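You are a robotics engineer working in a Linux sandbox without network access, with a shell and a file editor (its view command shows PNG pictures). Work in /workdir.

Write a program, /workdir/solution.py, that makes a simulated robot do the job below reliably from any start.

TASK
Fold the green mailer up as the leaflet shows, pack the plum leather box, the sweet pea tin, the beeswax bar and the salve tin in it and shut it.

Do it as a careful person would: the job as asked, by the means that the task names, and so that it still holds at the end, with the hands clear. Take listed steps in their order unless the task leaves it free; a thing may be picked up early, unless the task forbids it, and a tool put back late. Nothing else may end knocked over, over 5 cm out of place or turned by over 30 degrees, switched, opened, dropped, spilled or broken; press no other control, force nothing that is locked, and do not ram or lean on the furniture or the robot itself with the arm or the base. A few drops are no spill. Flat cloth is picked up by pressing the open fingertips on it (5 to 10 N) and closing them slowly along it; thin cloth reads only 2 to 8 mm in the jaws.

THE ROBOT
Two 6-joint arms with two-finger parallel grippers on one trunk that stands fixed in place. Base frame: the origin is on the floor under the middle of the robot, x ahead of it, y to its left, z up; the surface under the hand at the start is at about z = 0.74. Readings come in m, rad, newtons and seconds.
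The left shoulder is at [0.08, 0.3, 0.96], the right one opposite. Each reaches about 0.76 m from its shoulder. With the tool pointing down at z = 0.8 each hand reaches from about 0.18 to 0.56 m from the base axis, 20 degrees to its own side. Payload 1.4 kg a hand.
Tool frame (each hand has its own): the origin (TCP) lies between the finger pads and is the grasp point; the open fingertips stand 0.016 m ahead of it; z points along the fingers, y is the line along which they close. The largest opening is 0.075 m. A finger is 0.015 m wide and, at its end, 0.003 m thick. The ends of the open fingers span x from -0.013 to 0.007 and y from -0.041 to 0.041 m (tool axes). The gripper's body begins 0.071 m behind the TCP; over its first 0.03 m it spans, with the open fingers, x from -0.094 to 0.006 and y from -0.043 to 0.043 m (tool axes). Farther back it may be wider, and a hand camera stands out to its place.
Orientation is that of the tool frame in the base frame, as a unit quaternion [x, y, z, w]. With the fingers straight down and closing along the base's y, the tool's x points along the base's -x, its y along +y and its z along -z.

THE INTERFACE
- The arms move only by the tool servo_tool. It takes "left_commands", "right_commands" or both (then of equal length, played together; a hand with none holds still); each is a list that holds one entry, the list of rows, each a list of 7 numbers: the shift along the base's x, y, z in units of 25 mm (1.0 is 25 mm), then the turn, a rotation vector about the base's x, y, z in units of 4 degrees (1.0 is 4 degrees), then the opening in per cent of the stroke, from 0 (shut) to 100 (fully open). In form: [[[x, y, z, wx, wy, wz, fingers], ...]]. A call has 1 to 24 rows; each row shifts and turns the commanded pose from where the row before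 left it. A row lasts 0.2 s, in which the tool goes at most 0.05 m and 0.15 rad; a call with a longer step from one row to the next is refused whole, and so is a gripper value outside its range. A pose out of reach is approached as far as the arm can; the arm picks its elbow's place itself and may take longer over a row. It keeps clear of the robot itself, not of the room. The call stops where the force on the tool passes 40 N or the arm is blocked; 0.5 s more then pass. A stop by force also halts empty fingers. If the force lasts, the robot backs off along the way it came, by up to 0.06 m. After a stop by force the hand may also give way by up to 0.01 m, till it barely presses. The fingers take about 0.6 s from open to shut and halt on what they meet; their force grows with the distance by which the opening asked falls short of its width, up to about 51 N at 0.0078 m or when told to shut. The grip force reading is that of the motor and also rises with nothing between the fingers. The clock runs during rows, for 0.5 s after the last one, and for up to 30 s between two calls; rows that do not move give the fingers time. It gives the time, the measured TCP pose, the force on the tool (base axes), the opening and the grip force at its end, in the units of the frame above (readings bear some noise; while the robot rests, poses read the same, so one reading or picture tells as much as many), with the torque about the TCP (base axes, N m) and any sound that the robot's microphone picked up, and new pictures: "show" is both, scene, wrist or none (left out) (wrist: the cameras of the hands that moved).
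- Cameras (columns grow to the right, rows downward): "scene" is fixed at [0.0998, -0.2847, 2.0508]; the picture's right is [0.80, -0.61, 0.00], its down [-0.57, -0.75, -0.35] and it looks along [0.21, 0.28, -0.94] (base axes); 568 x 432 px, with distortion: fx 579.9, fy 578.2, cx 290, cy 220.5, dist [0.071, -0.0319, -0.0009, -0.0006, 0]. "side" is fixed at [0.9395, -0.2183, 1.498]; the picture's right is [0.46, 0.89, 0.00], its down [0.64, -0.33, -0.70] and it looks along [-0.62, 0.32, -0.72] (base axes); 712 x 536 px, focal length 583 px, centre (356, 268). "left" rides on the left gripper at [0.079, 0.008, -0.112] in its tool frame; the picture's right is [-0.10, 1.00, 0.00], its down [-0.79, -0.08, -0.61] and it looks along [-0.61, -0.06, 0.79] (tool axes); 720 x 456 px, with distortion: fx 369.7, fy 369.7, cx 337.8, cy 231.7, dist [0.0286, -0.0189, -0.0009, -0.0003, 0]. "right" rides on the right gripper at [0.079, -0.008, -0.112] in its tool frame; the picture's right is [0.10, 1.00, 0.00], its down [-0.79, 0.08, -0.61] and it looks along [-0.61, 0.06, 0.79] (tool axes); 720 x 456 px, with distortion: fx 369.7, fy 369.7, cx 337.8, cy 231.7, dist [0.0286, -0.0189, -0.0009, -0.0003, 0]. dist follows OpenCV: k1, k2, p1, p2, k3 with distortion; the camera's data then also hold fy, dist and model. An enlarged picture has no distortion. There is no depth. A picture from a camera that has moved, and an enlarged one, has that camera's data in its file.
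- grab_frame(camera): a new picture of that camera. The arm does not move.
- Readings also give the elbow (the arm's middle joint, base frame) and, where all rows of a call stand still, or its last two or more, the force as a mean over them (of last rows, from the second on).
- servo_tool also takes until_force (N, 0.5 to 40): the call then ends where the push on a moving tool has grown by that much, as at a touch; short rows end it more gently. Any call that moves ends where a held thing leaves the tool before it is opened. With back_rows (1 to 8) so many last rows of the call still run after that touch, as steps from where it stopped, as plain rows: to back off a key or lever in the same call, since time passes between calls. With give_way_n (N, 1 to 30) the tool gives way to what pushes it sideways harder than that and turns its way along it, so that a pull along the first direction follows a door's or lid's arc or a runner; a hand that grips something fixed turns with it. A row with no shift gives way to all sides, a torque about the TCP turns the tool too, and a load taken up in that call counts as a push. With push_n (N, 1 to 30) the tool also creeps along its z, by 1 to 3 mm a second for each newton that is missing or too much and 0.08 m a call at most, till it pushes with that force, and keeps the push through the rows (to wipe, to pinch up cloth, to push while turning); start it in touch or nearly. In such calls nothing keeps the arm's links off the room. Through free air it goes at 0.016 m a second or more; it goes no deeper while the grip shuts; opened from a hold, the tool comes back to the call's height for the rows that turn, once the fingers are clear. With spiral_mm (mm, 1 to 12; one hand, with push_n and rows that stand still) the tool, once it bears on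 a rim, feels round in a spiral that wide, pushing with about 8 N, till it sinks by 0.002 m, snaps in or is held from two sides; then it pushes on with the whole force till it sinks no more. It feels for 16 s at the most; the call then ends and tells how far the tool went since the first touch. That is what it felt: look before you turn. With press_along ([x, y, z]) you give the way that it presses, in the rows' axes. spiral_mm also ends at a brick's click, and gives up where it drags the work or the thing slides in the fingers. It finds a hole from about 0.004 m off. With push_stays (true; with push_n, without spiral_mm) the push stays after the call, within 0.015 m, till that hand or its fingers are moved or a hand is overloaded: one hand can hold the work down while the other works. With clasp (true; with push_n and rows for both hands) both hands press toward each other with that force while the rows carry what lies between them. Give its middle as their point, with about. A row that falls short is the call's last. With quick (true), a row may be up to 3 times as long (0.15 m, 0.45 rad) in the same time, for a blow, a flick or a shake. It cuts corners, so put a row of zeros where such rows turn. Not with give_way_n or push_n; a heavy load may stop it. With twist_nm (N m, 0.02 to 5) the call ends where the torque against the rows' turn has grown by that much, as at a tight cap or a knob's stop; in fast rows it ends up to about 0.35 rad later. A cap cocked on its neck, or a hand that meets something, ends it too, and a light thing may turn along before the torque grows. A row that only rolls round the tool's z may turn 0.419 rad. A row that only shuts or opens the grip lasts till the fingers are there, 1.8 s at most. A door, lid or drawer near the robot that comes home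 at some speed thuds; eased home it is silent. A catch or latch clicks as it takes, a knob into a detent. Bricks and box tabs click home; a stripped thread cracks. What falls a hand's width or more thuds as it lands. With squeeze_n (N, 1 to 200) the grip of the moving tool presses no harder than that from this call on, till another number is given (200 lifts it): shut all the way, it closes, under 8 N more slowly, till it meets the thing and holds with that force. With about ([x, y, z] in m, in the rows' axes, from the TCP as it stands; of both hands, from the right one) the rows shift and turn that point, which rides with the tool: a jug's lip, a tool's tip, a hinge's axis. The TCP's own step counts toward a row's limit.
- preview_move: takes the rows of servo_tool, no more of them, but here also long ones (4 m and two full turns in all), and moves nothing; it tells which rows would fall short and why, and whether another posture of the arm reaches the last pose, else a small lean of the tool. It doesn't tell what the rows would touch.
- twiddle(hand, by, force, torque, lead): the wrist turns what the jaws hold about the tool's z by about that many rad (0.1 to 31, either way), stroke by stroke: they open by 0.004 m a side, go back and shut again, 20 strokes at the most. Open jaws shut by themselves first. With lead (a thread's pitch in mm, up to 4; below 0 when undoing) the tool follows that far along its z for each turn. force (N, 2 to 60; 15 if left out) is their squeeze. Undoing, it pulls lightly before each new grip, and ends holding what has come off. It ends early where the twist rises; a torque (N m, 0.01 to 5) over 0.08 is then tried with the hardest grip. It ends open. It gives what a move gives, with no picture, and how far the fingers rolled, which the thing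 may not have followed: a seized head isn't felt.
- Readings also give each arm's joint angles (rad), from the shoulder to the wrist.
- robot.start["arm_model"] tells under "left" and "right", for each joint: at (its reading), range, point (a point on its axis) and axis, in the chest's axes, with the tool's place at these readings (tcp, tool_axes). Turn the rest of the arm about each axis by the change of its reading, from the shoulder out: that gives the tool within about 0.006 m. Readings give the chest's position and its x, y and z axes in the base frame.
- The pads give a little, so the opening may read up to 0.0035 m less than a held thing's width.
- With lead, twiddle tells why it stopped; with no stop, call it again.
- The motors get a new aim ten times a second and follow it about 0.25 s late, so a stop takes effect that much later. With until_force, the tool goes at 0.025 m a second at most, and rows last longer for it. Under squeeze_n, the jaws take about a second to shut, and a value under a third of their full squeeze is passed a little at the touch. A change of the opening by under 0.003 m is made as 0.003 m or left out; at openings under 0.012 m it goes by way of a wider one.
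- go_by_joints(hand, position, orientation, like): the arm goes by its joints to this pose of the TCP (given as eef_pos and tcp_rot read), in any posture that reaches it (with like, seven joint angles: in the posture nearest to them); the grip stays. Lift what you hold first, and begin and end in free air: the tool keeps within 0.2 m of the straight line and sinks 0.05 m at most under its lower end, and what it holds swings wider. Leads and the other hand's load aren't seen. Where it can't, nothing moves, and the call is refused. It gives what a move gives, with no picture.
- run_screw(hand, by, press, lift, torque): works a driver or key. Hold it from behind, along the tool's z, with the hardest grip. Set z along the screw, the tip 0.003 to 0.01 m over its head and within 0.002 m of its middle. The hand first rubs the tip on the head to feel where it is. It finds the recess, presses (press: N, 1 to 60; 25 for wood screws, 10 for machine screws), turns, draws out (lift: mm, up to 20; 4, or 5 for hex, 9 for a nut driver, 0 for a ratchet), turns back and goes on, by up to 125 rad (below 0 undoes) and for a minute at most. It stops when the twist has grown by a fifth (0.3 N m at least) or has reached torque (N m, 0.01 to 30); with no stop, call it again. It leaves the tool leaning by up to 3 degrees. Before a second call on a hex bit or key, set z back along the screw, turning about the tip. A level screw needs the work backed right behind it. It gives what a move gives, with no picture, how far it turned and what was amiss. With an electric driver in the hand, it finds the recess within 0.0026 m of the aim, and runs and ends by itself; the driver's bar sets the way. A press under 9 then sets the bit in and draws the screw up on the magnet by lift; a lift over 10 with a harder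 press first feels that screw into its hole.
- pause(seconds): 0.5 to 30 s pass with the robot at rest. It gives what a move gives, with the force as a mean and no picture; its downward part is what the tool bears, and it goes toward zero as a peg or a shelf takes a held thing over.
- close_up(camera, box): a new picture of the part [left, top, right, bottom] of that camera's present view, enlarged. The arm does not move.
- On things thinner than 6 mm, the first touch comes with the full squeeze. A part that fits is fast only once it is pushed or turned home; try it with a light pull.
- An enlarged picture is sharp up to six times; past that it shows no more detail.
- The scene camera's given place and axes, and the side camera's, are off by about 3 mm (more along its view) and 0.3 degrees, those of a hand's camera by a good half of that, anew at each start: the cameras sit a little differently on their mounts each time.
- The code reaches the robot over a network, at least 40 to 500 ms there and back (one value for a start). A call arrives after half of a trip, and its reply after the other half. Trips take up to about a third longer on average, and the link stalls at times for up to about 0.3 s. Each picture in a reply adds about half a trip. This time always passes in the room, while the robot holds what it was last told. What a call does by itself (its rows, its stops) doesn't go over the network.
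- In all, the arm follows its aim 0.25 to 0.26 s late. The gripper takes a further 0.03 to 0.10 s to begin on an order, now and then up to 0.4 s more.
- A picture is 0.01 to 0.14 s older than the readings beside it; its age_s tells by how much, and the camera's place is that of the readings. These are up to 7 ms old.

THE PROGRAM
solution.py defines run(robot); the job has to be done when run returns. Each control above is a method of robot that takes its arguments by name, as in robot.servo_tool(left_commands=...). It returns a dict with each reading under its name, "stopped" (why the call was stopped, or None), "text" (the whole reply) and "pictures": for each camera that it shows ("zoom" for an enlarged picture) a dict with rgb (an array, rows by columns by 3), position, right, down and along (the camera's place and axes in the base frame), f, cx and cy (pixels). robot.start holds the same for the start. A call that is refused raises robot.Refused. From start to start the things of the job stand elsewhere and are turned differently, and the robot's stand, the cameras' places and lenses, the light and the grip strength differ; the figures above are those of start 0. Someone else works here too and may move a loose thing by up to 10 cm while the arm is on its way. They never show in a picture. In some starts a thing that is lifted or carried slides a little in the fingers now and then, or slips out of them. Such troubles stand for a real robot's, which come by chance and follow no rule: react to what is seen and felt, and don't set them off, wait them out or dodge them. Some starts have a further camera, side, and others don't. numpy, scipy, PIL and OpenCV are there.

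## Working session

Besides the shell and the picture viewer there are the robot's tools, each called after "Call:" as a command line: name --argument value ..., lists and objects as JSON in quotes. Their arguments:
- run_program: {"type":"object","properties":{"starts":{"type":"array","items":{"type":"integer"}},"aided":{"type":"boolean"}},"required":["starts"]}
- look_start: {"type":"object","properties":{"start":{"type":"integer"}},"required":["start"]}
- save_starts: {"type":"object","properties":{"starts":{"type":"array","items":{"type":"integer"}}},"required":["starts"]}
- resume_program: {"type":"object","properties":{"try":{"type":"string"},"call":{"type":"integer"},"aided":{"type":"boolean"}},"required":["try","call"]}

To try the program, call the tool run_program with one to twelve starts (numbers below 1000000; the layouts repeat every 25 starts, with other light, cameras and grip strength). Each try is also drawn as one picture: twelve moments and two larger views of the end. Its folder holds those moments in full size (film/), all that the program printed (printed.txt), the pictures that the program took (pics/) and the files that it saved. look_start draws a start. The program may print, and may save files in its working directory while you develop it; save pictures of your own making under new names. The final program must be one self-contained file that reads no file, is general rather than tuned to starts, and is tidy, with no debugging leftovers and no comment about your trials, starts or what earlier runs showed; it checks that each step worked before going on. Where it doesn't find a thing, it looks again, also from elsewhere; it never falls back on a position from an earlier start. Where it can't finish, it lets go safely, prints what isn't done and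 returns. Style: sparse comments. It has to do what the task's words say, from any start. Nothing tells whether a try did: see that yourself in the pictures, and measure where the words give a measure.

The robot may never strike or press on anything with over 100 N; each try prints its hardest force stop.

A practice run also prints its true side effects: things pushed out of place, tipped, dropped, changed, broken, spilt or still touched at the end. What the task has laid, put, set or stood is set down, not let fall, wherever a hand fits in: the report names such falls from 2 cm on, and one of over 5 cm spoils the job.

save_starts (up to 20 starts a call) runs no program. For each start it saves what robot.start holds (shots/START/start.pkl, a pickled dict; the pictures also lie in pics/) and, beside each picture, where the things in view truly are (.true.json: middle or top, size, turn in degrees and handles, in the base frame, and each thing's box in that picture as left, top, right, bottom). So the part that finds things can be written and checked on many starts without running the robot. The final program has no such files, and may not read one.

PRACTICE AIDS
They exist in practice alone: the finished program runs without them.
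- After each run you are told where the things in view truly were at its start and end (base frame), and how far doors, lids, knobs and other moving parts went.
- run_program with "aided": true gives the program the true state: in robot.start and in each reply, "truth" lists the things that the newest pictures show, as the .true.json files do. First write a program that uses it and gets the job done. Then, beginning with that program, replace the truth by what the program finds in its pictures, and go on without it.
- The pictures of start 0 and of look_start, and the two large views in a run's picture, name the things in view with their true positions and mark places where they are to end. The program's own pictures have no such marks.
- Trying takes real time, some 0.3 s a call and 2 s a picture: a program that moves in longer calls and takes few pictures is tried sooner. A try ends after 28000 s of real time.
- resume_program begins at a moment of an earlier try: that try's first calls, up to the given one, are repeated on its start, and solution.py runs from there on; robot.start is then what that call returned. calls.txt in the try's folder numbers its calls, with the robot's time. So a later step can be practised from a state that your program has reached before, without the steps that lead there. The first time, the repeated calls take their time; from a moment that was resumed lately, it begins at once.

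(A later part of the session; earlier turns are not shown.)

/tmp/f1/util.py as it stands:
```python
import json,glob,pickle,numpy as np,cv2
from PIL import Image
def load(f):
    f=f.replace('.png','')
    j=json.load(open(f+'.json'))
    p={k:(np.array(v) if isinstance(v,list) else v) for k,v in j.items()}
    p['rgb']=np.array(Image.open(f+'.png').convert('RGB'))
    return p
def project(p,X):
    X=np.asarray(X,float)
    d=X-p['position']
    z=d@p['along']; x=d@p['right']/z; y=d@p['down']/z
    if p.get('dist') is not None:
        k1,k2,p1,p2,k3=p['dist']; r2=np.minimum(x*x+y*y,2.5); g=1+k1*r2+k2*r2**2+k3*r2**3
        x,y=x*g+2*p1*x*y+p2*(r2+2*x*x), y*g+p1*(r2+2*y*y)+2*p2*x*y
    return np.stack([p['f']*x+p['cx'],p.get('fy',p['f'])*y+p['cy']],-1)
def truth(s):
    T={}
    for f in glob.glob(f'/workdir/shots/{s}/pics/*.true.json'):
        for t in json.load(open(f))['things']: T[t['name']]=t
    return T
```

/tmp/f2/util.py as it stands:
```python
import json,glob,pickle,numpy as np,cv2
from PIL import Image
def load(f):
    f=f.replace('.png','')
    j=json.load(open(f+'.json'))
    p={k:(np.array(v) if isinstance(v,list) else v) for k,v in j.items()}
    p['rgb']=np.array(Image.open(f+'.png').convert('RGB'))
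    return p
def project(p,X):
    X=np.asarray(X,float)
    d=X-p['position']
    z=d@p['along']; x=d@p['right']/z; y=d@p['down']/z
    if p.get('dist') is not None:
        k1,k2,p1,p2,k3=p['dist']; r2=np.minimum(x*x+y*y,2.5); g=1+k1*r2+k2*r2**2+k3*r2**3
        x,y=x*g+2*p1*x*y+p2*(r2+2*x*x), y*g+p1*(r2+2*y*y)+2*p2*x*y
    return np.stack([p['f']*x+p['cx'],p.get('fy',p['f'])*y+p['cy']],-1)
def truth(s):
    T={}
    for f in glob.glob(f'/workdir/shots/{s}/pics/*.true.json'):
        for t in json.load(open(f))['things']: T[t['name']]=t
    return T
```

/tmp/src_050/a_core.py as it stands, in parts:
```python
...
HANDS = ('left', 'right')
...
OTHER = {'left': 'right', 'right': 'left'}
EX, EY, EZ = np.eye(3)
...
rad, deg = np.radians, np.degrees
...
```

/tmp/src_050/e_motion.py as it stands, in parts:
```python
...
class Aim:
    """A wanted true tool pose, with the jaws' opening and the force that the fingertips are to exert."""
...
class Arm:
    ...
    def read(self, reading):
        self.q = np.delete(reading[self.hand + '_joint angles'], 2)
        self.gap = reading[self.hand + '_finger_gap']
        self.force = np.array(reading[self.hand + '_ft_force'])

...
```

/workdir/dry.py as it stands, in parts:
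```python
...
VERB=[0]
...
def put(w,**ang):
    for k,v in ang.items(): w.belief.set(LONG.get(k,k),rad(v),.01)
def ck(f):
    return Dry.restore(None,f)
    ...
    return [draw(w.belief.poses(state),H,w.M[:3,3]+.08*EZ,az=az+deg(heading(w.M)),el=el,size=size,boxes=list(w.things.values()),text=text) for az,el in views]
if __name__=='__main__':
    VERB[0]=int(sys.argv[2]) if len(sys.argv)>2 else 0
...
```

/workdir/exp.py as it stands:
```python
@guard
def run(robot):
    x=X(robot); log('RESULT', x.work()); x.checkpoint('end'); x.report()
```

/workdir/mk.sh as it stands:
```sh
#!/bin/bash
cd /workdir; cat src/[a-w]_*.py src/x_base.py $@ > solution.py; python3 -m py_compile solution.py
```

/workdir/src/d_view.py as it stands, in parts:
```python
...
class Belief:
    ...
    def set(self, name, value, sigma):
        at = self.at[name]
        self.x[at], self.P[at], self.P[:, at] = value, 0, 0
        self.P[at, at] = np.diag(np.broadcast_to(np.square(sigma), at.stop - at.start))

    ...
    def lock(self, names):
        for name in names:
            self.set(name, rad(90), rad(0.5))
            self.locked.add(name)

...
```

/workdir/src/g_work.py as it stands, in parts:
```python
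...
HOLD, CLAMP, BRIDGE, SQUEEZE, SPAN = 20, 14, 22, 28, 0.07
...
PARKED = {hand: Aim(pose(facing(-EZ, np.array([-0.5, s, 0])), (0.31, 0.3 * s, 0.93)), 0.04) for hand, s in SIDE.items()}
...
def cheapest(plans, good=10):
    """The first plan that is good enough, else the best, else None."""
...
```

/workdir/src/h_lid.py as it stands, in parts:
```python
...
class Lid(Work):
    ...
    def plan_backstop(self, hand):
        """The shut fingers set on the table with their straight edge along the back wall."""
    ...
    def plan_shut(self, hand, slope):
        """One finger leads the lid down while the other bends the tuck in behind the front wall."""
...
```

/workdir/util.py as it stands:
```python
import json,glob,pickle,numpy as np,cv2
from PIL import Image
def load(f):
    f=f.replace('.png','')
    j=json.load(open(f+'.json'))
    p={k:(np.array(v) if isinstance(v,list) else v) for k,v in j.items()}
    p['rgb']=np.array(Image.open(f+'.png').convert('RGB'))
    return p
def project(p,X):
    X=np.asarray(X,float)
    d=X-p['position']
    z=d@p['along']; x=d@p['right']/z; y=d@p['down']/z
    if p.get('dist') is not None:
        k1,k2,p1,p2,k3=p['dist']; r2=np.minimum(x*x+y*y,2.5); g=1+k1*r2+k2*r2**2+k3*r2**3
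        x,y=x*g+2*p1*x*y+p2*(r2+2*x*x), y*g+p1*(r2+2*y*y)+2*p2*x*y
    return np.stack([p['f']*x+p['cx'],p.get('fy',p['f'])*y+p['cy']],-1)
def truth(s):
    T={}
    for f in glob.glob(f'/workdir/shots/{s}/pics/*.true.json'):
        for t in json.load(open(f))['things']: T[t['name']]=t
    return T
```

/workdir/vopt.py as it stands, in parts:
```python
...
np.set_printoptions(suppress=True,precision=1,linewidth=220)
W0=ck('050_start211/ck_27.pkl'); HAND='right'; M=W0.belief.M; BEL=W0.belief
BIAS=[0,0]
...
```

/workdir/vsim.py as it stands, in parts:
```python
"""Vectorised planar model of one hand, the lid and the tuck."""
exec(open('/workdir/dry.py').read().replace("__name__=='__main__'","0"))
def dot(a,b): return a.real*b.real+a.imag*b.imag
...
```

```bash
cd /workdir; cat > g1.py <<'E'
import sys
exec(open('/workdir/dry.py').read().replace("__name__=='__main__'","0"))
VERB[0]=0
for x in eval(sys.argv[1]):
  for y,yaw in ((0,0),(0.04,5),(-0.04,-5)):
    out=[]
    for lid,tuck in ((-2,57),(16,66),(46,69),(56,59)):
        w=ck('050_start211/ck_27.pkl'); w.belief.lock(['front','back'])
        w.belief.set('place',(x,y,rad(yaw)),.001); put(w,lid=lid,tuck=tuck); w.things={}; w.packed={}
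        w.holding=w.grip=None
        for h in HANDS: w.arms[h].aim=PARKED[h]
        r=''
        for hand in HANDS:
            w.holding=w.grip=None
            for h in HANDS: w.arms[h].aim=PARKED[h]
            p=w.plan_backstop(hand)
            if not p: r+='-- '; continue
            w.arms[hand].aim=Aim(p.path[0].T,p.path[0].gap,-CLAMP*EZ); w.holding,w.grip=hand,'back'
            q=cheapest((w.plan_shut(OTHER[hand],s) for s in (15,25,35)),15)
            r+=f'{p.cost:.0f}/{q.cost:.0f} ' if q else f'{p.cost:.0f}/- '
        out.append(r)
    print(x,y,yaw,' | '.join(out),flush=True)
E
export OMP_NUM_THREADS=1; python3 g1.py "(0.33,0.38,0.43)" > dry_a.txt 2>&1 & python3 g1.py "(0.355,0.41,0.45)" > dry_b.txt 2>&1; wait; cat dry_a.txt dry_b.txt | sort
```

```text
0.33 -0.04 -5 0/5 0/11  | 1/9 0/9  | 0/7 0/8  | 1/8 1/10 
0.33 0 0 0/9 0/9  | 1/10 0/8  | 0/7 0/7  | 1/10 1/10 
0.33 0.04 5 0/11 0/5  | 1/11 0/5  | 0/8 0/7  | 1/10 1/8 
0.355 -0.04 -5 0/7 0/11  | 1/9 0/11  | 0/7 0/7  | 1/7 1/10 
0.355 0 0 0/7 0/7  | 1/11 0/7  | 0/7 0/7  | 1/9 1/10 
0.355 0.04 5 0/11 0/7  | 1/11 0/5  | 0/7 0/7  | 1/10 1/8 
0.38 -0.04 -5 0/7 0/9  | 1/9 0/10  | 0/5 0/7  | 1/7 1/10 
0.38 0 0 0/9 0/9  | 1/11 0/7  | 0/7 0/7  | 1/8 1/8 
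0.38 0.04 5 0/9 0/7  | 1/14 0/7  | 0/7 0/6  | 1/10 1/7 
0.41 -0.04 -5 0/9 4/11  | 1/9 1/15  | 0/5 1/8  | 1/7 1/8 
0.41 0 0 0/9 0/9  | 1/11 0/9  | 0/5 0/5  | 1/7 1/7 
0.41 0.04 5 0/11 0/9  | 1/13 0/7  | 0/7 0/5  | 1/8 1/7 
0.43 -0.04 -5 0/9 4/16  | 0/9 1/16  | 0/5 1/8  | 2/5 1/7 
0.43 0 0 0/11 0/11  | 1/14 0/14  | 0/5 0/5  | 1/7 1/7 
0.43 0.04 5 0/16 0/9  | 1/16 0/9  | 0/7 0/5  | 1/7 2/5 
0.45 -0.04 -5 -- 4/18  | -- 1/18  | -- 1/9  | -- 1/8 
0.45 0 0 0/11 0/11  | 0/12 0/11  | 0/7 0/7  | 2/5 2/5 
0.45 0.04 5 0/18 --  | 1/18 --  | 0/10 --  | 1/8 -- 
```

```bash
cd /workdir; ./mk.sh exp.py && rm -rf /tmp/src_051 && cp -r src /tmp/src_051
```

```text
(no output)
```

Call:
run_program --starts '[302,303,306,307,309,312,314,316,318,319,321,324]' --aided true

```text
start 302: the program ran to its end; ended at 786 s after 465 calls; force stops 0; side effects: none; picture: runs/051_start302/film.png
truly, at the start (base frame, m): green mailer middle [0.376, 0.053, 0.741], turned -93.0 degrees; plum leather box middle [0.579, -0.196, 0.749], turned 85.0 degrees; green mailer inside top [0.38, 0.053, 0.743], turned -93.0 degrees; sweet pea tin middle [0.381, 0.348, 0.748], turned 174.0 degrees; beeswax bar middle [0.437, 0.411, 0.748], turned 12.0 degrees; salve tin middle [0.448, -0.283, 0.749], turned 20.0 degrees; green mailer right front ear middle [0.27, -0.076, 0.741], turned to -0.0 degrees (shut 90.0, open 0.0); green mailer left front ear middle [0.284, 0.193, 0.741], turned to -0.0 degrees (shut 90.0, open 0.0); green mailer left wall top middle [0.386, 0.233, 0.741], turned to 0.0 degrees (shut 90.0, open 0.0); green mailer left inner wall middle [0.387, 0.27, 0.741], turned to 0.0 degrees (shut 90.0, open 0.0); green mailer left outer wall middle [0.384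, 0.196, 0.741], turned to 0.0 degrees (shut 90.0, open 0.0); green mailer right outer wall middle [0.369, -0.089, 0.741], turned to 0.0 degrees (shut 90.0, open 0.0); green mailer front wall middle [0.276, 0.058, 0.741], turned to 0.0 degrees (shut 90.0, open 0.0); green mailer right wall top middle [0.367, -0.126, 0.741], turned to 0.0 degrees (shut 90.0, open 0.0); green mailer right inner wall middle [0.365, -0.163, 0.741], turned to 0.0 degrees (shut 90.0, open 0.0); green mailer left back ear middle [0.482, 0.183, 0.741], turned to 0.0 degrees (shut 90.0, open 0.0)
truly, at the end (base frame, m): green mailer middle [0.4, -0.006, 0.741], turned -92.0 degrees; plum leather box middle [0.39, -0.069, 0.752], turned 1.0 degrees; green mailer inside top [0.404, -0.007, 0.743], turned -92.0 degrees; sweet pea tin middle [0.371, 0.006, 0.751], turned 87.0 degrees; beeswax bar middle [0.405, 0.063, 0.751], turned -3.0 degrees; salve tin middle [0.423, 0.001, 0.752], turned 62.0 degrees; green mailer right wall top middle [0.397, -0.112, 0.81], turned to 89.5 degrees (shut 90.0, open 0.0); green mailer left wall top middle [0.403, 0.099, 0.81], turned to 89.0 degrees (shut 90.0, open 0.0); green mailer right front ear middle [0.361, -0.111, 0.775], turned to 89.6 degrees (shut 90.0, open 0.0); green mailer left front ear middle [0.366, 0.1, 0.775], turned to 89.6 degrees (shut 90.0, open 0.0); green mailer right outer wall middle [0.397, -0.115, 0.776], turned to 89.6 degrees (shut 90.0, open 0.0); green mailer left outer wall middle [0.403, 0.102, 0.776], turned to 89.6 degrees (shut 90.0, open 0.0); green mailer right inner wall middle [0.398, -0.108, 0.776], turned to 89.9 degrees (shut 90.0, open 0.0); green mailer right lid wing middle [0.398, -0.102, 0.782], turned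 to 93.2 degrees (shut 90.0, open 0.0); green mailer left inner wall middle [0.403, 0.095, 0.776], turned to 90.3 degrees (shut 90.0, open 0.0); green mailer left lid wing middle [0.403, 0.089, 0.782], turned to 94.2 degrees (shut 90.0, open 0.0)
truly, parts that move: green mailer right front ear turns from 90 (shut) to 0 (open) degrees: -0 at the start, -0 to 165 on the way, 89.6 at the end; green mailer left front ear turns from 90 (shut) to 0 (open) degrees: -0 at the start, -0 to 169.4 on the way, 89.6 at the end; green mailer left wall top turns from 90 (shut) to 0 (open) degrees: 0 at the start, -0.1 to 97.4 on the way, 89 at the end; green mailer left inner wall turns from 90 (shut) to 0 (open) degrees: 0 at the start, 0 to 110.2 on the way, 90.3 at the end; green mailer left outer wall turns from 90 (shut) to 0 (open) degrees: 0 at the start, -0.6 to 90.4 on the way, 89.6 at the end; green mailer right outer wall turns from 90 (shut) to 0 (open) degrees: 0 at the start, -0.1 to 90.4 on the way, 89.6 at the end; green mailer front wall turns from 90 (shut) to 0 (open) degrees: 0 at the start, 0 to 90.4 on the way, 89.2 at the end; green mailer right wall top turns from 90 (shut) to 0 (open) degrees: 0 at the start, 0 to 96.3 on the way, 89.5 at the end

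start 303: the program ran to its end; ended at 886 s after 593 calls; force stops 0; side effects: none; picture: runs/051_start303/film.png
truly, at the start (base frame, m): green mailer middle [0.345, 0.069, 0.741], turned -101.0 degrees; plum leather box middle [0.273, -0.259, 0.749], turned 51.0 degrees; green mailer inside top [0.349, 0.068, 0.743], turned -101.0 degrees; sweet pea tin middle [0.563, 0.361, 0.748], turned 32.0 degrees; beeswax bar middle [0.267, 0.359, 0.748], turned 65.0 degrees; salve tin middle [0.377, -0.264, 0.749], turned -146.0 degrees; green mailer right front ear middle [0.223, -0.045, 0.741], turned to -0.0 degrees (shut 90.0, open 0.0); green mailer right outer wall middle [0.319, -0.071, 0.741], turned to 0.0 degrees (shut 90.0, open 0.0); green mailer right wall top middle [0.312, -0.108, 0.741], turned to 0.0 degrees (shut 90.0, open 0.0); green mailer right inner wall middle [0.305, -0.144, 0.741], turned to 0.0 degrees (shut 90.0, open 0.0); green mailer left front ear middle [0.273, 0.22, 0.741], turned to -0.0 degrees (shut 90.0, open 0.0); green mailer left outer wall middle [0.372, 0.209, 0.741], turned to 0.0 degrees (shut 90.0, open 0.0); green mailer left wall top middle [0.379, 0.245, 0.741], turned to 0.0 degrees (shut 90.0, open 0.0); green mailer left inner wall middle [0.386, 0.282, 0.741], turned to 0.0 degrees (shut 90.0, open 0.0); green mailer right back ear middle [0.417, -0.082, 0.741], turned to 0.0 degrees (shut 90.0, open 0.0); green mailer front wall middle [0.247, 0.088, 0.741], turned to 0.0 degrees (shut 90.0, open 0.0)
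truly, at the end (base frame, m): green mailer middle [0.403, -0.004, 0.741], turned -87.0 degrees; plum leather box middle [0.403, -0.069, 0.752], turned 3.0 degrees; green mailer inside top [0.407, -0.004, 0.743], turned -87.0 degrees; sweet pea tin middle [0.371, 0.002, 0.751], turned 92.0 degrees; beeswax bar middle [0.402, 0.063, 0.751], turned 1.0 degrees; salve tin middle [0.429, 0.001, 0.752], turned -114.0 degrees; green mailer left wall top middle [0.399, 0.101, 0.81], turned to 89.3 degrees (shut 90.0, open 0.0); green mailer right wall top middle [0.408, -0.11, 0.81], turned to 90.1 degrees (shut 90.0, open 0.0); green mailer right front ear middle [0.372, -0.111, 0.775], turned to 89.6 degrees (shut 90.0, open 0.0); green mailer left front ear middle [0.362, 0.099, 0.775], turned to 89.6 degrees (shut 90.0, open 0.0); green mailer left outer wall middle [0.398, 0.104, 0.776], turned to 89.6 degrees (shut 90.0, open 0.0); green mailer right outer wall middle [0.408, -0.113, 0.776], turned to 89.6 degrees (shut 90.0, open 0.0); green mailer left inner wall middle [0.399, 0.097, 0.776], turned to 90.1 degrees (shut 90.0, open 0.0); green mailer left lid wing middle [0.399, 0.092, 0.782], turned to 91.6 degrees (shut 90.0, open 0.0); green mailer right inner wall middle [0.408, -0.106, 0.776], turned to 89.3 degrees (shut 90.0, open 0.0); green mailer right lid wing middle [0.408, -0.101, 0.782], turned to 90.2 degrees (shut 90.0, open 0.0)
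truly, parts that move: green mailer right front ear turns from 90 (shut) to 0 (open) degrees: -0 at the start, -0 to 167.3 on the way, 89.6 at the end; green mailer right outer wall turns from 90 (shut) to 0 (open) degrees: 0 at the start, 0 to 90.4 on the way, 89.6 at the end; green mailer right wall top turns from 90 (shut) to 0 (open) degrees: 0 at the start, 0 to 98.4 on the way, 90.1 at the end; green mailer right inner wall turns from 90 (shut) to 0 (open) degrees: 0 at the start, -0.2 to 107.1 on the way, 89.3 at the end; green mailer left front ear turns from 90 (shut) to 0 (open) degrees: -0 at the start, -0 to 168.7 on the way, 89.6 at the end; green mailer left outer wall turns from 90 (shut) to 0 (open) degrees: 0 at the start, -11.1 to 90.2 on the way, 89.6 at the end; green mailer left wall top turns from 90 (shut) to 0 (open) degrees: 0 at the start, 0 to 96.3 on the way, 89.3 at the end; green mailer left inner wall turns from 90 (shut) to 0 (open) degrees: 0 at the start, 0 to 109.8 on the way, 90.1 at the end
Could not pack item 2 of 4 at this try: the salve tin is not where it was
Could not pack item 2 of 4 at this try: the salve tin is not where it was
Could not pack item 2 of 4 at this try: the salve tin is not where it was

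start 306: the program ran to its end; ended at 793 s after 458 calls; force stops 0; side effects: none; picture: runs/051_start306/film.png
truly, at the start (base frame, m): green mailer middle [0.415, 0.062, 0.741], turned -81.0 degrees; plum leather box middle [0.373, -0.25, 0.749], turned 156.0 degrees; green mailer inside top [0.419, 0.063, 0.743], turned -81.0 degrees; sweet pea tin middle [0.52, 0.322, 0.748], turned 42.0 degrees; beeswax bar middle [0.615, 0.308, 0.748], turned 116.0 degrees; salve tin middle [0.679, -0.222, 0.749], turned -55.0 degrees; green mailer right front ear middle [0.338, -0.086, 0.741], turned to -0.0 degrees (shut 90.0, open 0.0); green mailer right outer wall middle [0.437, -0.078, 0.741], turned to 0.0 degrees (shut 90.0, open 0.0); green mailer right wall top middle [0.443, -0.115, 0.741], turned to 0.0 degrees (shut 90.0, open 0.0); green mailer right inner wall middle [0.448, -0.152, 0.741], turned to 0.0 degrees (shut 90.0, open 0.0); green mailer front wall middle [0.316, 0.047, 0.741], turned to 0.0 degrees (shut 90.0, open 0.0); green mailer right back ear middle [0.534, -0.056, 0.741], turned to 0.0 degrees (shut 90.0, open 0.0); green mailer back wall middle [0.515, 0.078, 0.741], turned to -0.0 degrees (shut 90.0, open 0.0); green mailer left front ear middle [0.296, 0.181, 0.741], turned to -0.0 degrees (shut 90.0, open 0.0); green mailer left inner wall middle [0.382, 0.276, 0.741], turned to 0.0 degrees (shut 90.0, open 0.0); green mailer left outer wall middle [0.393, 0.203, 0.741], turned to 0.0 degrees (shut 90.0, open 0.0)
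truly, at the end (base frame, m): green mailer middle [0.419, 0.004, 0.741], turned -88.0 degrees; plum leather box middle [0.417, -0.062, 0.752], turned -179.0 degrees; green mailer inside top [0.423, 0.004, 0.743], turned -88.0 degrees; sweet pea tin middle [0.388, 0.011, 0.751], turned 90.0 degrees; beeswax bar middle [0.414, 0.072, 0.751], turned -180.0 degrees; salve tin middle [0.447, 0.01, 0.752], turned -39.0 degrees; green mailer left wall top middle [0.416, 0.109, 0.81], turned to 88.0 degrees (shut 90.0, open 0.0); green mailer left front ear middle [0.379, 0.108, 0.775], turned to 89.6 degrees (shut 90.0, open 0.0); green mailer right wall top middle [0.422, -0.101, 0.81], turned to 89.6 degrees (shut 90.0, open 0.0); green mailer left outer wall middle [0.415, 0.112, 0.776], turned to 89.6 degrees (shut 90.0, open 0.0); green mailer right front ear middle [0.385, -0.102, 0.775], turned to 89.6 degrees (shut 90.0, open 0.0); green mailer left lid wing middle [0.416, 0.101, 0.782], turned to 89.2 degrees (shut 90.0, open 0.0); green mailer left inner wall middle [0.416, 0.105, 0.776], turned to 91.4 degrees (shut 90.0, open 0.0); green mailer right outer wall middle [0.422, -0.105, 0.776], turned to 89.6 degrees (shut 90.0, open 0.0); green mailer right inner wall middle [0.422, -0.098, 0.776], turned to 89.8 degrees (shut 90.0, open 0.0); green mailer right lid wing middle [0.422, -0.093, 0.782], turned to 89.4 degrees (shut 90.0, open 0.0)
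truly, parts that move: green mailer right front ear turns from 90 (shut) to 0 (open) degrees: -0 at the start, -0 to 166 on the way, 89.6 at the end; green mailer right outer wall turns from 90 (shut) to 0 (open) degrees: 0 at the start, 0 to 90.4 on the way, 89.6 at the end; green mailer right wall top turns from 90 (shut) to 0 (open) degrees: 0 at the start, 0 to 96.2 on the way, 89.6 at the end; green mailer right inner wall turns from 90 (shut) to 0 (open) degrees: 0 at the start, -0.4 to 107.4 on the way, 89.8 at the end; green mailer front wall turns from 90 (shut) to 0 (open) degrees: 0 at the start, 0 to 89.4 on the way, 89.2 at the end; green mailer right back ear turns from 90 (shut) to 0 (open) degrees: 0 at the start, -13.9 to 165.8 on the way, 89.6 at the end; green mailer back wall turns from 90 (shut) to 0 (open) degrees: -0 at the start, -0 to 144.4 on the way, 91.1 at the end; green mailer left front ear turns from 90 (shut) to 0 (open) degrees: -0 at the start, -0 to 169.3 on the way, 89.6 at the end
Could not fold the right wing at this try: the mailer has moved

start 307: the program ran to its end; ended at 897 s after 536 calls; force stops 0; side effects: none; picture: runs/051_start307/film.png
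truly, at the start (base frame, m): green mailer middle [0.341, -0.006, 0.741], turned -101.0 degrees; plum leather box middle [0.475, -0.307, 0.749], turned -4.0 degrees; green mailer inside top [0.345, -0.007, 0.743], turned -101.0 degrees; sweet pea tin middle [0.507, 0.215, 0.748], turned 89.0 degrees; beeswax bar middle [0.261, 0.277, 0.748], turned -127.0 degrees; salve tin middle [0.59, -0.316, 0.749], turned -139.0 degrees; green mailer left front ear middle [0.27, 0.145, 0.741], turned to -0.0 degrees (shut 90.0, open 0.0); green mailer left outer wall middle [0.368, 0.133, 0.741], turned to 0.0 degrees (shut 90.0, open 0.0); green mailer left wall top middle [0.376, 0.17, 0.741], turned to 0.0 degrees (shut 90.0, open 0.0); green mailer left inner wall middle [0.383, 0.206, 0.741], turned to 0.0 degrees (shut 90.0, open 0.0); green mailer front wall middle [0.242, 0.013, 0.741], turned to 0.0 degrees (shut 90.0, open 0.0); green mailer left back ear middle [0.464, 0.107, 0.741], turned to 0.0 degrees (shut 90.0, open 0.0); green mailer back wall middle [0.44, -0.026, 0.741], turned to -0.0 degrees (shut 90.0, open 0.0); green mailer right inner wall middle [0.299, -0.219, 0.741], turned to 0.0 degrees (shut 90.0, open 0.0); leaflet middle [0.371, -0.75, 0.873], turned 90.0 degrees; pusher block middle [0.55, -0.46, 0.76], turned 90.0 degrees
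truly, at the end (base frame, m): green mailer middle [0.402, -0.006, 0.741], turned -88.0 degrees; plum leather box middle [0.404, -0.071, 0.752], turned 3.0 degrees; green mailer inside top [0.406, -0.006, 0.743], turned -88.0 degrees; sweet pea tin middle [0.375, 0.004, 0.751], turned 99.0 degrees; beeswax bar middle [0.395, 0.068, 0.751], turned -178.0 degrees; salve tin middle [0.432, -0.001, 0.752], turned -92.0 degrees; green mailer right wall top middle [0.406, -0.111, 0.81], turned to 82.4 degrees (shut 90.0, open 0.0); green mailer right front ear middle [0.369, -0.113, 0.775], turned to 89.6 degrees (shut 90.0, open 0.0); green mailer left wall top middle [0.398, 0.099, 0.81], turned to 89.6 degrees (shut 90.0, open 0.0); green mailer right outer wall middle [0.406, -0.115, 0.776], turned to 89.6 degrees (shut 90.0, open 0.0); green mailer left front ear middle [0.361, 0.097, 0.775], turned to 89.6 degrees (shut 90.0, open 0.0); green mailer right inner wall middle [0.406, -0.108, 0.777], turned to 96.9 degrees (shut 90.0, open 0.0); green mailer right lid wing middle [0.406, -0.104, 0.782], turned to 89.2 degrees (shut 90.0, open 0.0); green mailer left outer wall middle [0.398, 0.102, 0.776], turned to 89.6 degrees (shut 90.0, open 0.0); green mailer left inner wall middle [0.398, 0.095, 0.776], turned to 89.8 degrees (shut 90.0, open 0.0); green mailer left lid wing middle [0.399, 0.091, 0.782], turned to 89.9 degrees (shut 90.0, open 0.0)
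truly, parts that move: green mailer left front ear turns from 90 (shut) to 0 (open) degrees: -0 at the start, -0 to 167.1 on the way, 89.6 at the end; green mailer left outer wall turns from 90 (shut) to 0 (open) degrees: 0 at the start, -0.1 to 90.2 on the way, 89.6 at the end; green mailer left wall top turns from 90 (shut) to 0 (open) degrees: 0 at the start, -0.7 to 96.4 on the way, 89.6 at the end; green mailer left inner wall turns from 90 (shut) to 0 (open) degrees: 0 at the start, -0.7 to 103.5 on the way, 89.8 at the end; green mailer front wall turns from 90 (shut) to 0 (open) degrees: 0 at the start, 0 to 90.7 on the way, 89.3 at the end; green mailer left back ear turns from 90 (shut) to 0 (open) degrees: 0 at the start, -11.5 to 165.4 on the way, 89.6 at the end; green mailer back wall turns from 90 (shut) to 0 (open) degrees: -0 at the start, -0 to 143.5 on the way, 91.1 at the end; green mailer right inner wall turns from 90 (shut) to 0 (open) degrees: 0 at the start, -0.3 to 111.1 on the way, 96.9 at the end
Could not pack item 3 of 4 at this try: the sweet pea tin has moved
Could not pack item 3 of 4 at this try: the sweet pea tin has moved

start 309: the program ran to its end; ended at 621 s after 400 calls; force stops 0; side effects: none; picture: runs/051_start309/film.png
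truly, at the start (base frame, m): green mailer middle [0.378, -0.022, 0.741], turned -75.0 degrees; plum leather box middle [0.583, -0.204, 0.749], turned -156.0 degrees; green mailer inside top [0.382, -0.021, 0.743], turned -75.0 degrees; sweet pea tin middle [0.564, 0.289, 0.748], turned 128.0 degrees; beeswax bar middle [0.404, 0.32, 0.748], turned -41.0 degrees; salve tin middle [0.308, -0.31, 0.749], turned -7.0 degrees; green mailer left outer wall middle [0.341, 0.116, 0.741], turned to 0.0 degrees (shut 90.0, open 0.0); green mailer left wall top middle [0.331, 0.152, 0.741], turned to 0.0 degrees (shut 90.0, open 0.0); green mailer right front ear middle [0.318, -0.178, 0.741], turned to -0.0 degrees (shut 90.0, open 0.0); green mailer left inner wall middle [0.321, 0.187, 0.741], turned to 0.0 degrees (shut 90.0, open 0.0); green mailer left front ear middle [0.247, 0.082, 0.741], turned to -0.0 degrees (shut 90.0, open 0.0); green mailer front wall middle [0.282, -0.048, 0.741], turned to 0.0 degrees (shut 90.0, open 0.0); green mailer right outer wall middle [0.416, -0.159, 0.741], turned to 0.0 degrees (shut 90.0, open 0.0); green mailer left back ear middle [0.439, 0.134, 0.741], turned to 0.0 degrees (shut 90.0, open 0.0); green mailer right wall top middle [0.426, -0.195, 0.741], turned to 0.0 degrees (shut 90.0, open 0.0); green mailer right inner wall middle [0.435, -0.231, 0.741], turned to 0.0 degrees (shut 90.0, open 0.0)
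truly, at the end (base frame, m): green mailer middle [0.394, -0.004, 0.741], turned -87.0 degrees; plum leather box middle [0.583, -0.204, 0.749], turned -156.0 degrees; green mailer inside top [0.398, -0.003, 0.743], turned -87.0 degrees; sweet pea tin middle [0.564, 0.289, 0.748], turned 128.0 degrees; beeswax bar middle [0.404, 0.32, 0.748], turned -41.0 degrees; salve tin middle [0.308, -0.31, 0.749], turned -7.0 degrees; green mailer right inner wall middle [0.4, -0.16, 0.781], turned to 37.5 degrees (shut 90.0, open 0.0); green mailer right wall top middle [0.401, -0.18, 0.751], turned to 83.8 degrees (shut 90.0, open 0.0); green mailer left lid wing middle [0.453, 0.122, 0.876], turned to 0.9 degrees (shut 90.0, open 0.0); green mailer right lid wing middle [0.465, -0.123, 0.876], turned to -1.4 degrees (shut 90.0, open 0.0); green mailer left wall top middle [0.389, 0.101, 0.809], turned to 91.0 degrees (shut 90.0, open 0.0); green mailer right front ear middle [0.361, -0.112, 0.775], turned to 86.8 degrees (shut 90.0, open 0.0); green mailer right outer wall middle [0.4, -0.146, 0.744], turned to 5.0 degrees (shut 90.0, open 0.0); green mailer left front ear middle [0.352, 0.1, 0.775], turned to 89.6 degrees (shut 90.0, open 0.0); green mailer left outer wall middle [0.389, 0.105, 0.776], turned to 89.6 degrees (shut 90.0, open 0.0); green mailer left inner wall middle [0.389, 0.098, 0.776], turned to 88.4 degrees (shut 90.0, open 0.0)
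truly, parts that move: green mailer left outer wall turns from 90 (shut) to 0 (open) degrees: 0 at the start, -0.1 to 90.4 on the way, 89.6 at the end; green mailer left wall top turns from 90 (shut) to 0 (open) degrees: 0 at the start, 0 to 97.4 on the way, 91 at the end; green mailer right front ear turns from 90 (shut) to 0 (open) degrees: -0 at the start, -0 to 167.7 on the way, 86.8 at the end; green mailer left inner wall turns from 90 (shut) to 0 (open) degrees: 0 at the start, -0.1 to 108.5 on the way, 88.4 at the end; green mailer left front ear turns from 90 (shut) to 0 (open) degrees: -0 at the start, -0 to 164.5 on the way, 89.6 at the end; green mailer front wall turns from 90 (shut) to 0 (open) degrees: 0 at the start, 0 to 92 on the way, 87.7 at the end; green mailer right outer wall turns from 90 (shut) to 0 (open) degrees: 0 at the start, -4.7 to 11.3 on the way, 5 at the end; green mailer left back ear turns from 90 (shut) to 0 (open) degrees: 0 at the start, -12.5 to 168.9 on the way, 89.6 at the end

start 312: the program ran to its end; ended at 431 s after 259 calls; force stops 0; side effects: none; picture: runs/051_start312/film.png
truly, at the start (base frame, m): green mailer middle [0.347, -0.072, 0.741], turned -74.0 degrees; plum leather box middle [0.36, -0.452, 0.749], turned -127.0 degrees; green mailer inside top [0.351, -0.071, 0.743], turned -74.0 degrees; sweet pea tin middle [0.424, 0.213, 0.748], turned 4.0 degrees; beeswax bar middle [0.284, 0.252, 0.748], turned -172.0 degrees; salve tin middle [0.527, -0.305, 0.749], turned 82.0 degrees; green mailer left outer wall middle [0.307, 0.065, 0.741], turned to 0.0 degrees (shut 90.0, open 0.0); green mailer left front ear middle [0.214, 0.03, 0.741], turned to -0.0 degrees (shut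 90.0, open 0.0); green mailer left wall top middle [0.297, 0.101, 0.741], turned to 0.0 degrees (shut 90.0, open 0.0); green mailer left inner wall middle [0.286, 0.136, 0.741], turned to 0.0 degrees (shut 90.0, open 0.0); green mailer front wall middle [0.251, -0.1, 0.741], turned to 0.0 degrees (shut 90.0, open 0.0); green mailer left back ear middle [0.404, 0.086, 0.741], turned to 0.0 degrees (shut 90.0, open 0.0); green mailer right front ear middle [0.29, -0.229, 0.741], turned to -0.0 degrees (shut 90.0, open 0.0); green mailer right outer wall middle [0.387, -0.208, 0.741], turned to 0.0 degrees (shut 90.0, open 0.0); green mailer right wall top middle [0.397, -0.244, 0.741], turned to 0.0 degrees (shut 90.0, open 0.0); green mailer right inner wall middle [0.408, -0.28, 0.741], turned to 0.0 degrees (shut 90.0, open 0.0)
truly, at the end (base frame, m): green mailer middle [0.414, -0.099, 0.742], turned -96.0 degrees; plum leather box middle [0.36, -0.452, 0.749], turned -127.0 degrees; green mailer inside top [0.418, -0.099, 0.743], turned -96.0 degrees; sweet pea tin middle [0.424, 0.213, 0.748], turned 4.0 degrees; beeswax bar middle [0.284, 0.252, 0.748], turned -172.0 degrees; salve tin middle [0.527, -0.305, 0.749], turned 82.0 degrees; green mailer right front ear middle [0.339, -0.197, 0.786], turned to 89.3 degrees (shut 90.0, open 0.0); green mailer right inner wall middle [0.392, -0.314, 0.743], turned to 1.0 degrees (shut 90.0, open 0.0); green mailer right lid wing middle [0.491, -0.22, 0.875], turned to 53.3 degrees (shut 90.0, open 0.0); green mailer right wall top middle [0.396, -0.278, 0.742], turned to 1.0 degrees (shut 90.0, open 0.0); green mailer right outer wall middle [0.399, -0.241, 0.741], turned to -0.0 degrees (shut 90.0, open 0.0);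 green mailer right back ear middle [0.451, -0.213, 0.782], turned to 80.2 degrees (shut 90.0, open 0.0); green mailer front wall middle [0.326, -0.09, 0.767], turned to 50.1 degrees (shut 90.0, open 0.0); green mailer lid middle [0.521, -0.11, 0.868], turned to 0.5 degrees (shut 90.0, open 0.0); green mailer left inner wall middle [0.436, 0.117, 0.743], turned to 0.2 degrees (shut 90.0, open 0.0); green mailer back wall middle [0.491, -0.107, 0.774], turned to 71.5 degrees (shut 90.0, open 0.0)
truly, parts that move: green mailer left outer wall turns from 90 (shut) to 0 (open) degrees: 0 at the start, -0.1 to 1.9 on the way, 0.3 at the end; green mailer left front ear turns from 90 (shut) to 0 (open) degrees: -0 at the start, -0 to 1.3 on the way, 1 at the end; green mailer left wall top turns from 90 (shut) to 0 (open) degrees: 0 at the start, 0 to 0.9 on the way, 0.7 at the end; green mailer left inner wall turns from 90 (shut) to 0 (open) degrees: 0 at the start, 0 to 0.2 on the way, 0.2 at the end; green mailer front wall turns from 90 (shut) to 0 (open) degrees: 0 at the start, 0 to 87.8 on the way, 50.1 at the end; green mailer left back ear turns from 90 (shut) to 0 (open) degrees: 0 at the start, -12.9 to 6.8 on the way, -5.8 at the end; green mailer right front ear turns from 90 (shut) to 0 (open) degrees: -0 at the start, -0 to 165.1 on the way, 89.3 at the end; green mailer right outer wall turns from 90 (shut) to 0 (open) degrees: 0 at the start, -6.8 to 1.4 on the way, -0 at the end
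Could not start the back wall at this try: the ear did not rise
Could not brace the walls at this try: no hand can get at the ears
Could not brace the walls at this try: no hand can get at the ears
Could not brace the walls at this try: no hand can get at the ears
Could not brace the walls at this try: no hand can get at the ears
Could not brace the walls at this try: no hand can get at the ears
Could not brace the walls at this try: no hand can get at the ears

start 314: the program ran to its end; ended at 868 s after 556 calls; force stops 0; side effects: none; picture: runs/051_start314/film.png
truly, at the start (base frame, m): green mailer middle [0.333, 0.052, 0.741], turned -88.0 degrees; plum leather box middle [0.317, -0.329, 0.749], turned 122.0 degrees; green mailer inside top [0.337, 0.052, 0.743], turned -88.0 degrees; sweet pea tin middle [0.579, 0.372, 0.748], turned -21.0 degrees; beeswax bar middle [0.232, 0.354, 0.748], turned 130.0 degrees; salve tin middle [0.21, -0.199, 0.749], turned 7.0 degrees; green mailer right front ear middle [0.238, -0.086, 0.741], turned to -0.0 degrees (shut 90.0, open 0.0); green mailer right outer wall middle [0.338, -0.09, 0.741], turned to 0.0 degrees (shut 90.0, open 0.0); green mailer right wall top middle [0.339, -0.128, 0.741], turned to 0.0 degrees (shut 90.0, open 0.0); green mailer left outer wall middle [0.328, 0.195, 0.741], turned to 0.0 degrees (shut 90.0, open 0.0); green mailer right inner wall middle [0.34, -0.164, 0.741], turned to 0.0 degrees (shut 90.0, open 0.0); green mailer left front ear middle [0.229, 0.183, 0.741], turned to -0.0 degrees (shut 90.0, open 0.0); green mailer front wall middle [0.233, 0.049, 0.741], turned to 0.0 degrees (shut 90.0, open 0.0); green mailer left wall top middle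 [0.326, 0.232, 0.741], turned to 0.0 degrees (shut 90.0, open 0.0); green mailer left inner wall middle [0.325, 0.269, 0.741], turned to 0.0 degrees (shut 90.0, open 0.0); green mailer left back ear middle [0.427, 0.19, 0.741], turned to 0.0 degrees (shut 90.0, open 0.0)
truly, at the end (base frame, m): green mailer middle [0.411, 0.002, 0.741], turned -92.0 degrees; plum leather box middle [0.406, -0.062, 0.752], turned 178.0 degrees; green mailer inside top [0.415, 0.002, 0.743], turned -92.0 degrees; sweet pea tin middle [0.386, 0.013, 0.751], turned -93.0 degrees; beeswax bar middle [0.408, 0.073, 0.751], turned 177.0 degrees; salve tin middle [0.438, 0.006, 0.752], turned 20.0 degrees; green mailer right wall top middle [0.406, -0.103, 0.81], turned to 89.6 degrees (shut 90.0, open 0.0); green mailer left wall top middle [0.415, 0.107, 0.81], turned to 86.7 degrees (shut 90.0, open 0.0); green mailer left front ear middle [0.378, 0.109, 0.775], turned to 89.6 degrees (shut 90.0, open 0.0); green mailer right front ear middle [0.369, -0.101, 0.775], turned to 89.6 degrees (shut 90.0, open 0.0); green mailer right outer wall middle [0.406, -0.106, 0.776], turned to 89.6 degrees (shut 90.0, open 0.0); green mailer left outer wall middle [0.415, 0.111, 0.776], turned to 89.6 degrees (shut 90.0, open 0.0); green mailer left inner wall middle [0.415, 0.103, 0.776], turned to 92.7 degrees (shut 90.0, open 0.0); green mailer left lid wing middle [0.415, 0.099, 0.782], turned to 89.2 degrees (shut 90.0, open 0.0); green mailer right inner wall middle [0.406, -0.099, 0.776], turned to 89.8 degrees (shut 90.0, open 0.0); green mailer right lid wing middle [0.406, -0.095, 0.782], turned to 90.2 degrees (shut 90.0, open 0.0)
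truly, parts that move: green mailer right front ear turns from 90 (shut) to 0 (open) degrees: -0 at the start, -0 to 166.7 on the way, 89.6 at the end; green mailer right outer wall turns from 90 (shut) to 0 (open) degrees: 0 at the start, -4.6 to 90 on the way, 89.6 at the end; green mailer right wall top turns from 90 (shut) to 0 (open) degrees: 0 at the start, -0.3 to 96.3 on the way, 89.6 at the end; green mailer left outer wall turns from 90 (shut) to 0 (open) degrees: 0 at the start, -1.5 to 90.4 on the way, 89.6 at the end; green mailer right inner wall turns from 90 (shut) to 0 (open) degrees: 0 at the start, -0.2 to 108.3 on the way, 89.8 at the end; green mailer left front ear turns from 90 (shut) to 0 (open) degrees: -0 at the start, -0 to 166.9 on the way, 89.6 at the end; green mailer front wall turns from 90 (shut) to 0 (open) degrees: 0 at the start, 0 to 89.5 on the way, 89.3 at the end; green mailer left wall top turns from 90 (shut) to 0 (open) degrees: 0 at the start, 0 to 96.1 on the way, 86.7 at the end

start 316: the program ran to its end; ended at 857 s after 475 calls; force stops 0; side effects: none; picture: runs/051_start316/film.png
truly, at the start (base frame, m): green mailer middle [0.422, 0.034, 0.741], turned -95.0 degrees; plum leather box middle [0.501, -0.251, 0.749], turned 174.0 degrees; green mailer inside top [0.426, 0.033, 0.743], turned -95.0 degrees; sweet pea tin middle [0.384, 0.361, 0.748], turned 96.0 degrees; beeswax bar middle [0.592, 0.256, 0.748], turned 4.0 degrees; salve tin middle [0.313, -0.167, 0.749], turned -135.0 degrees; green mailer right front ear middle [0.312, -0.092, 0.741], turned to -0.0 degrees (shut 90.0, open 0.0); green mailer right outer wall middle [0.41, -0.108, 0.741], turned to 0.0 degrees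 (shut 90.0, open 0.0); green mailer right wall top middle [0.407, -0.146, 0.741], turned to 0.0 degrees (shut 90.0, open 0.0); green mailer right inner wall middle [0.404, -0.182, 0.741], turned to 0.0 degrees (shut 90.0, open 0.0); green mailer front wall middle [0.322, 0.042, 0.741], turned to 0.0 degrees (shut 90.0, open 0.0); green mailer right back ear middle [0.51, -0.109, 0.741], turned to 0.0 degrees (shut 90.0, open 0.0); green mailer back wall middle [0.523, 0.025, 0.741], turned to -0.0 degrees (shut 90.0, open 0.0); green mailer left front ear middle [0.335, 0.176, 0.741], turned to -0.0 degrees (shut 90.0, open 0.0); green mailer right lid wing middle [0.612, -0.105, 0.741], turned to 0.0 degrees (shut 90.0, open 0.0); green mailer left outer wall middle [0.434, 0.176, 0.741], turned to 0.0 degrees (shut 90.0, open 0.0)
truly, at the end (base frame, m): green mailer middle [0.404, -0.005, 0.741], turned -90.0 degrees; plum leather box middle [0.405, -0.069, 0.752], turned -179.0 degrees; green mailer inside top [0.408, -0.005, 0.743], turned -90.0 degrees; sweet pea tin middle [0.378, 0.007, 0.751], turned 90.0 degrees; beeswax bar middle [0.404, 0.067, 0.751], turned -1.0 degrees; salve tin middle [0.427, 0.001, 0.752], turned -90.0 degrees; green mailer right wall top middle [0.405, -0.111, 0.81], turned to 86.5 degrees (shut 90.0, open 0.0); green mailer left wall top middle [0.404, 0.1, 0.81], turned to 89.6 degrees (shut 90.0, open 0.0); green mailer right front ear middle [0.368, -0.111, 0.775], turned to 89.6 degrees (shut 90.0, open 0.0); green mailer left front ear middle [0.367, 0.099, 0.775], turned to 89.6 degrees (shut 90.0, open 0.0); green mailer right outer wall middle [0.405, -0.114, 0.776], turned to 89.6 degrees (shut 90.0, open 0.0); green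 mailer left outer wall middle [0.404, 0.103, 0.776], turned to 89.6 degrees (shut 90.0, open 0.0); green mailer right inner wall middle [0.405, -0.107, 0.776], turned to 92.9 degrees (shut 90.0, open 0.0); green mailer right lid wing middle [0.405, -0.103, 0.782], turned to 89.7 degrees (shut 90.0, open 0.0); green mailer left inner wall middle [0.404, 0.096, 0.776], turned to 89.8 degrees (shut 90.0, open 0.0); green mailer left lid wing middle [0.404, 0.091, 0.782], turned to 90.5 degrees (shut 90.0, open 0.0)
truly, parts that move: green mailer right front ear turns from 90 (shut) to 0 (open) degrees: -0 at the start, -0 to 165.7 on the way, 89.6 at the end; green mailer right outer wall turns from 90 (shut) to 0 (open) degrees: 0 at the start, -3.7 to 90.1 on the way, 89.6 at the end; green mailer right wall top turns from 90 (shut) to 0 (open) degrees: 0 at the start, 0 to 96 on the way, 86.5 at the end; green mailer right inner wall turns from 90 (shut) to 0 (open) degrees: 0 at the start, -0.2 to 111.3 on the way, 92.9 at the end; green mailer front wall turns from 90 (shut) to 0 (open) degrees: 0 at the start, 0 to 90.5 on the way, 89.2 at the end; green mailer right back ear turns from 90 (shut) to 0 (open) degrees: 0 at the start, -12 to 156.5 on the way, 89.6 at the end; green mailer back wall turns from 90 (shut) to 0 (open) degrees: -0 at the start, -0 to 143.5 on the way, 91.1 at the end; green mailer left front ear turns from 90 (shut) to 0 (open) degrees: -0 at the start, -0 to 169.1 on the way, 89.6 at the end

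start 318: the program ran to its end; ended at 808 s after 458 calls; force stops 0; side effects: none; picture: runs/051_start318/film.png
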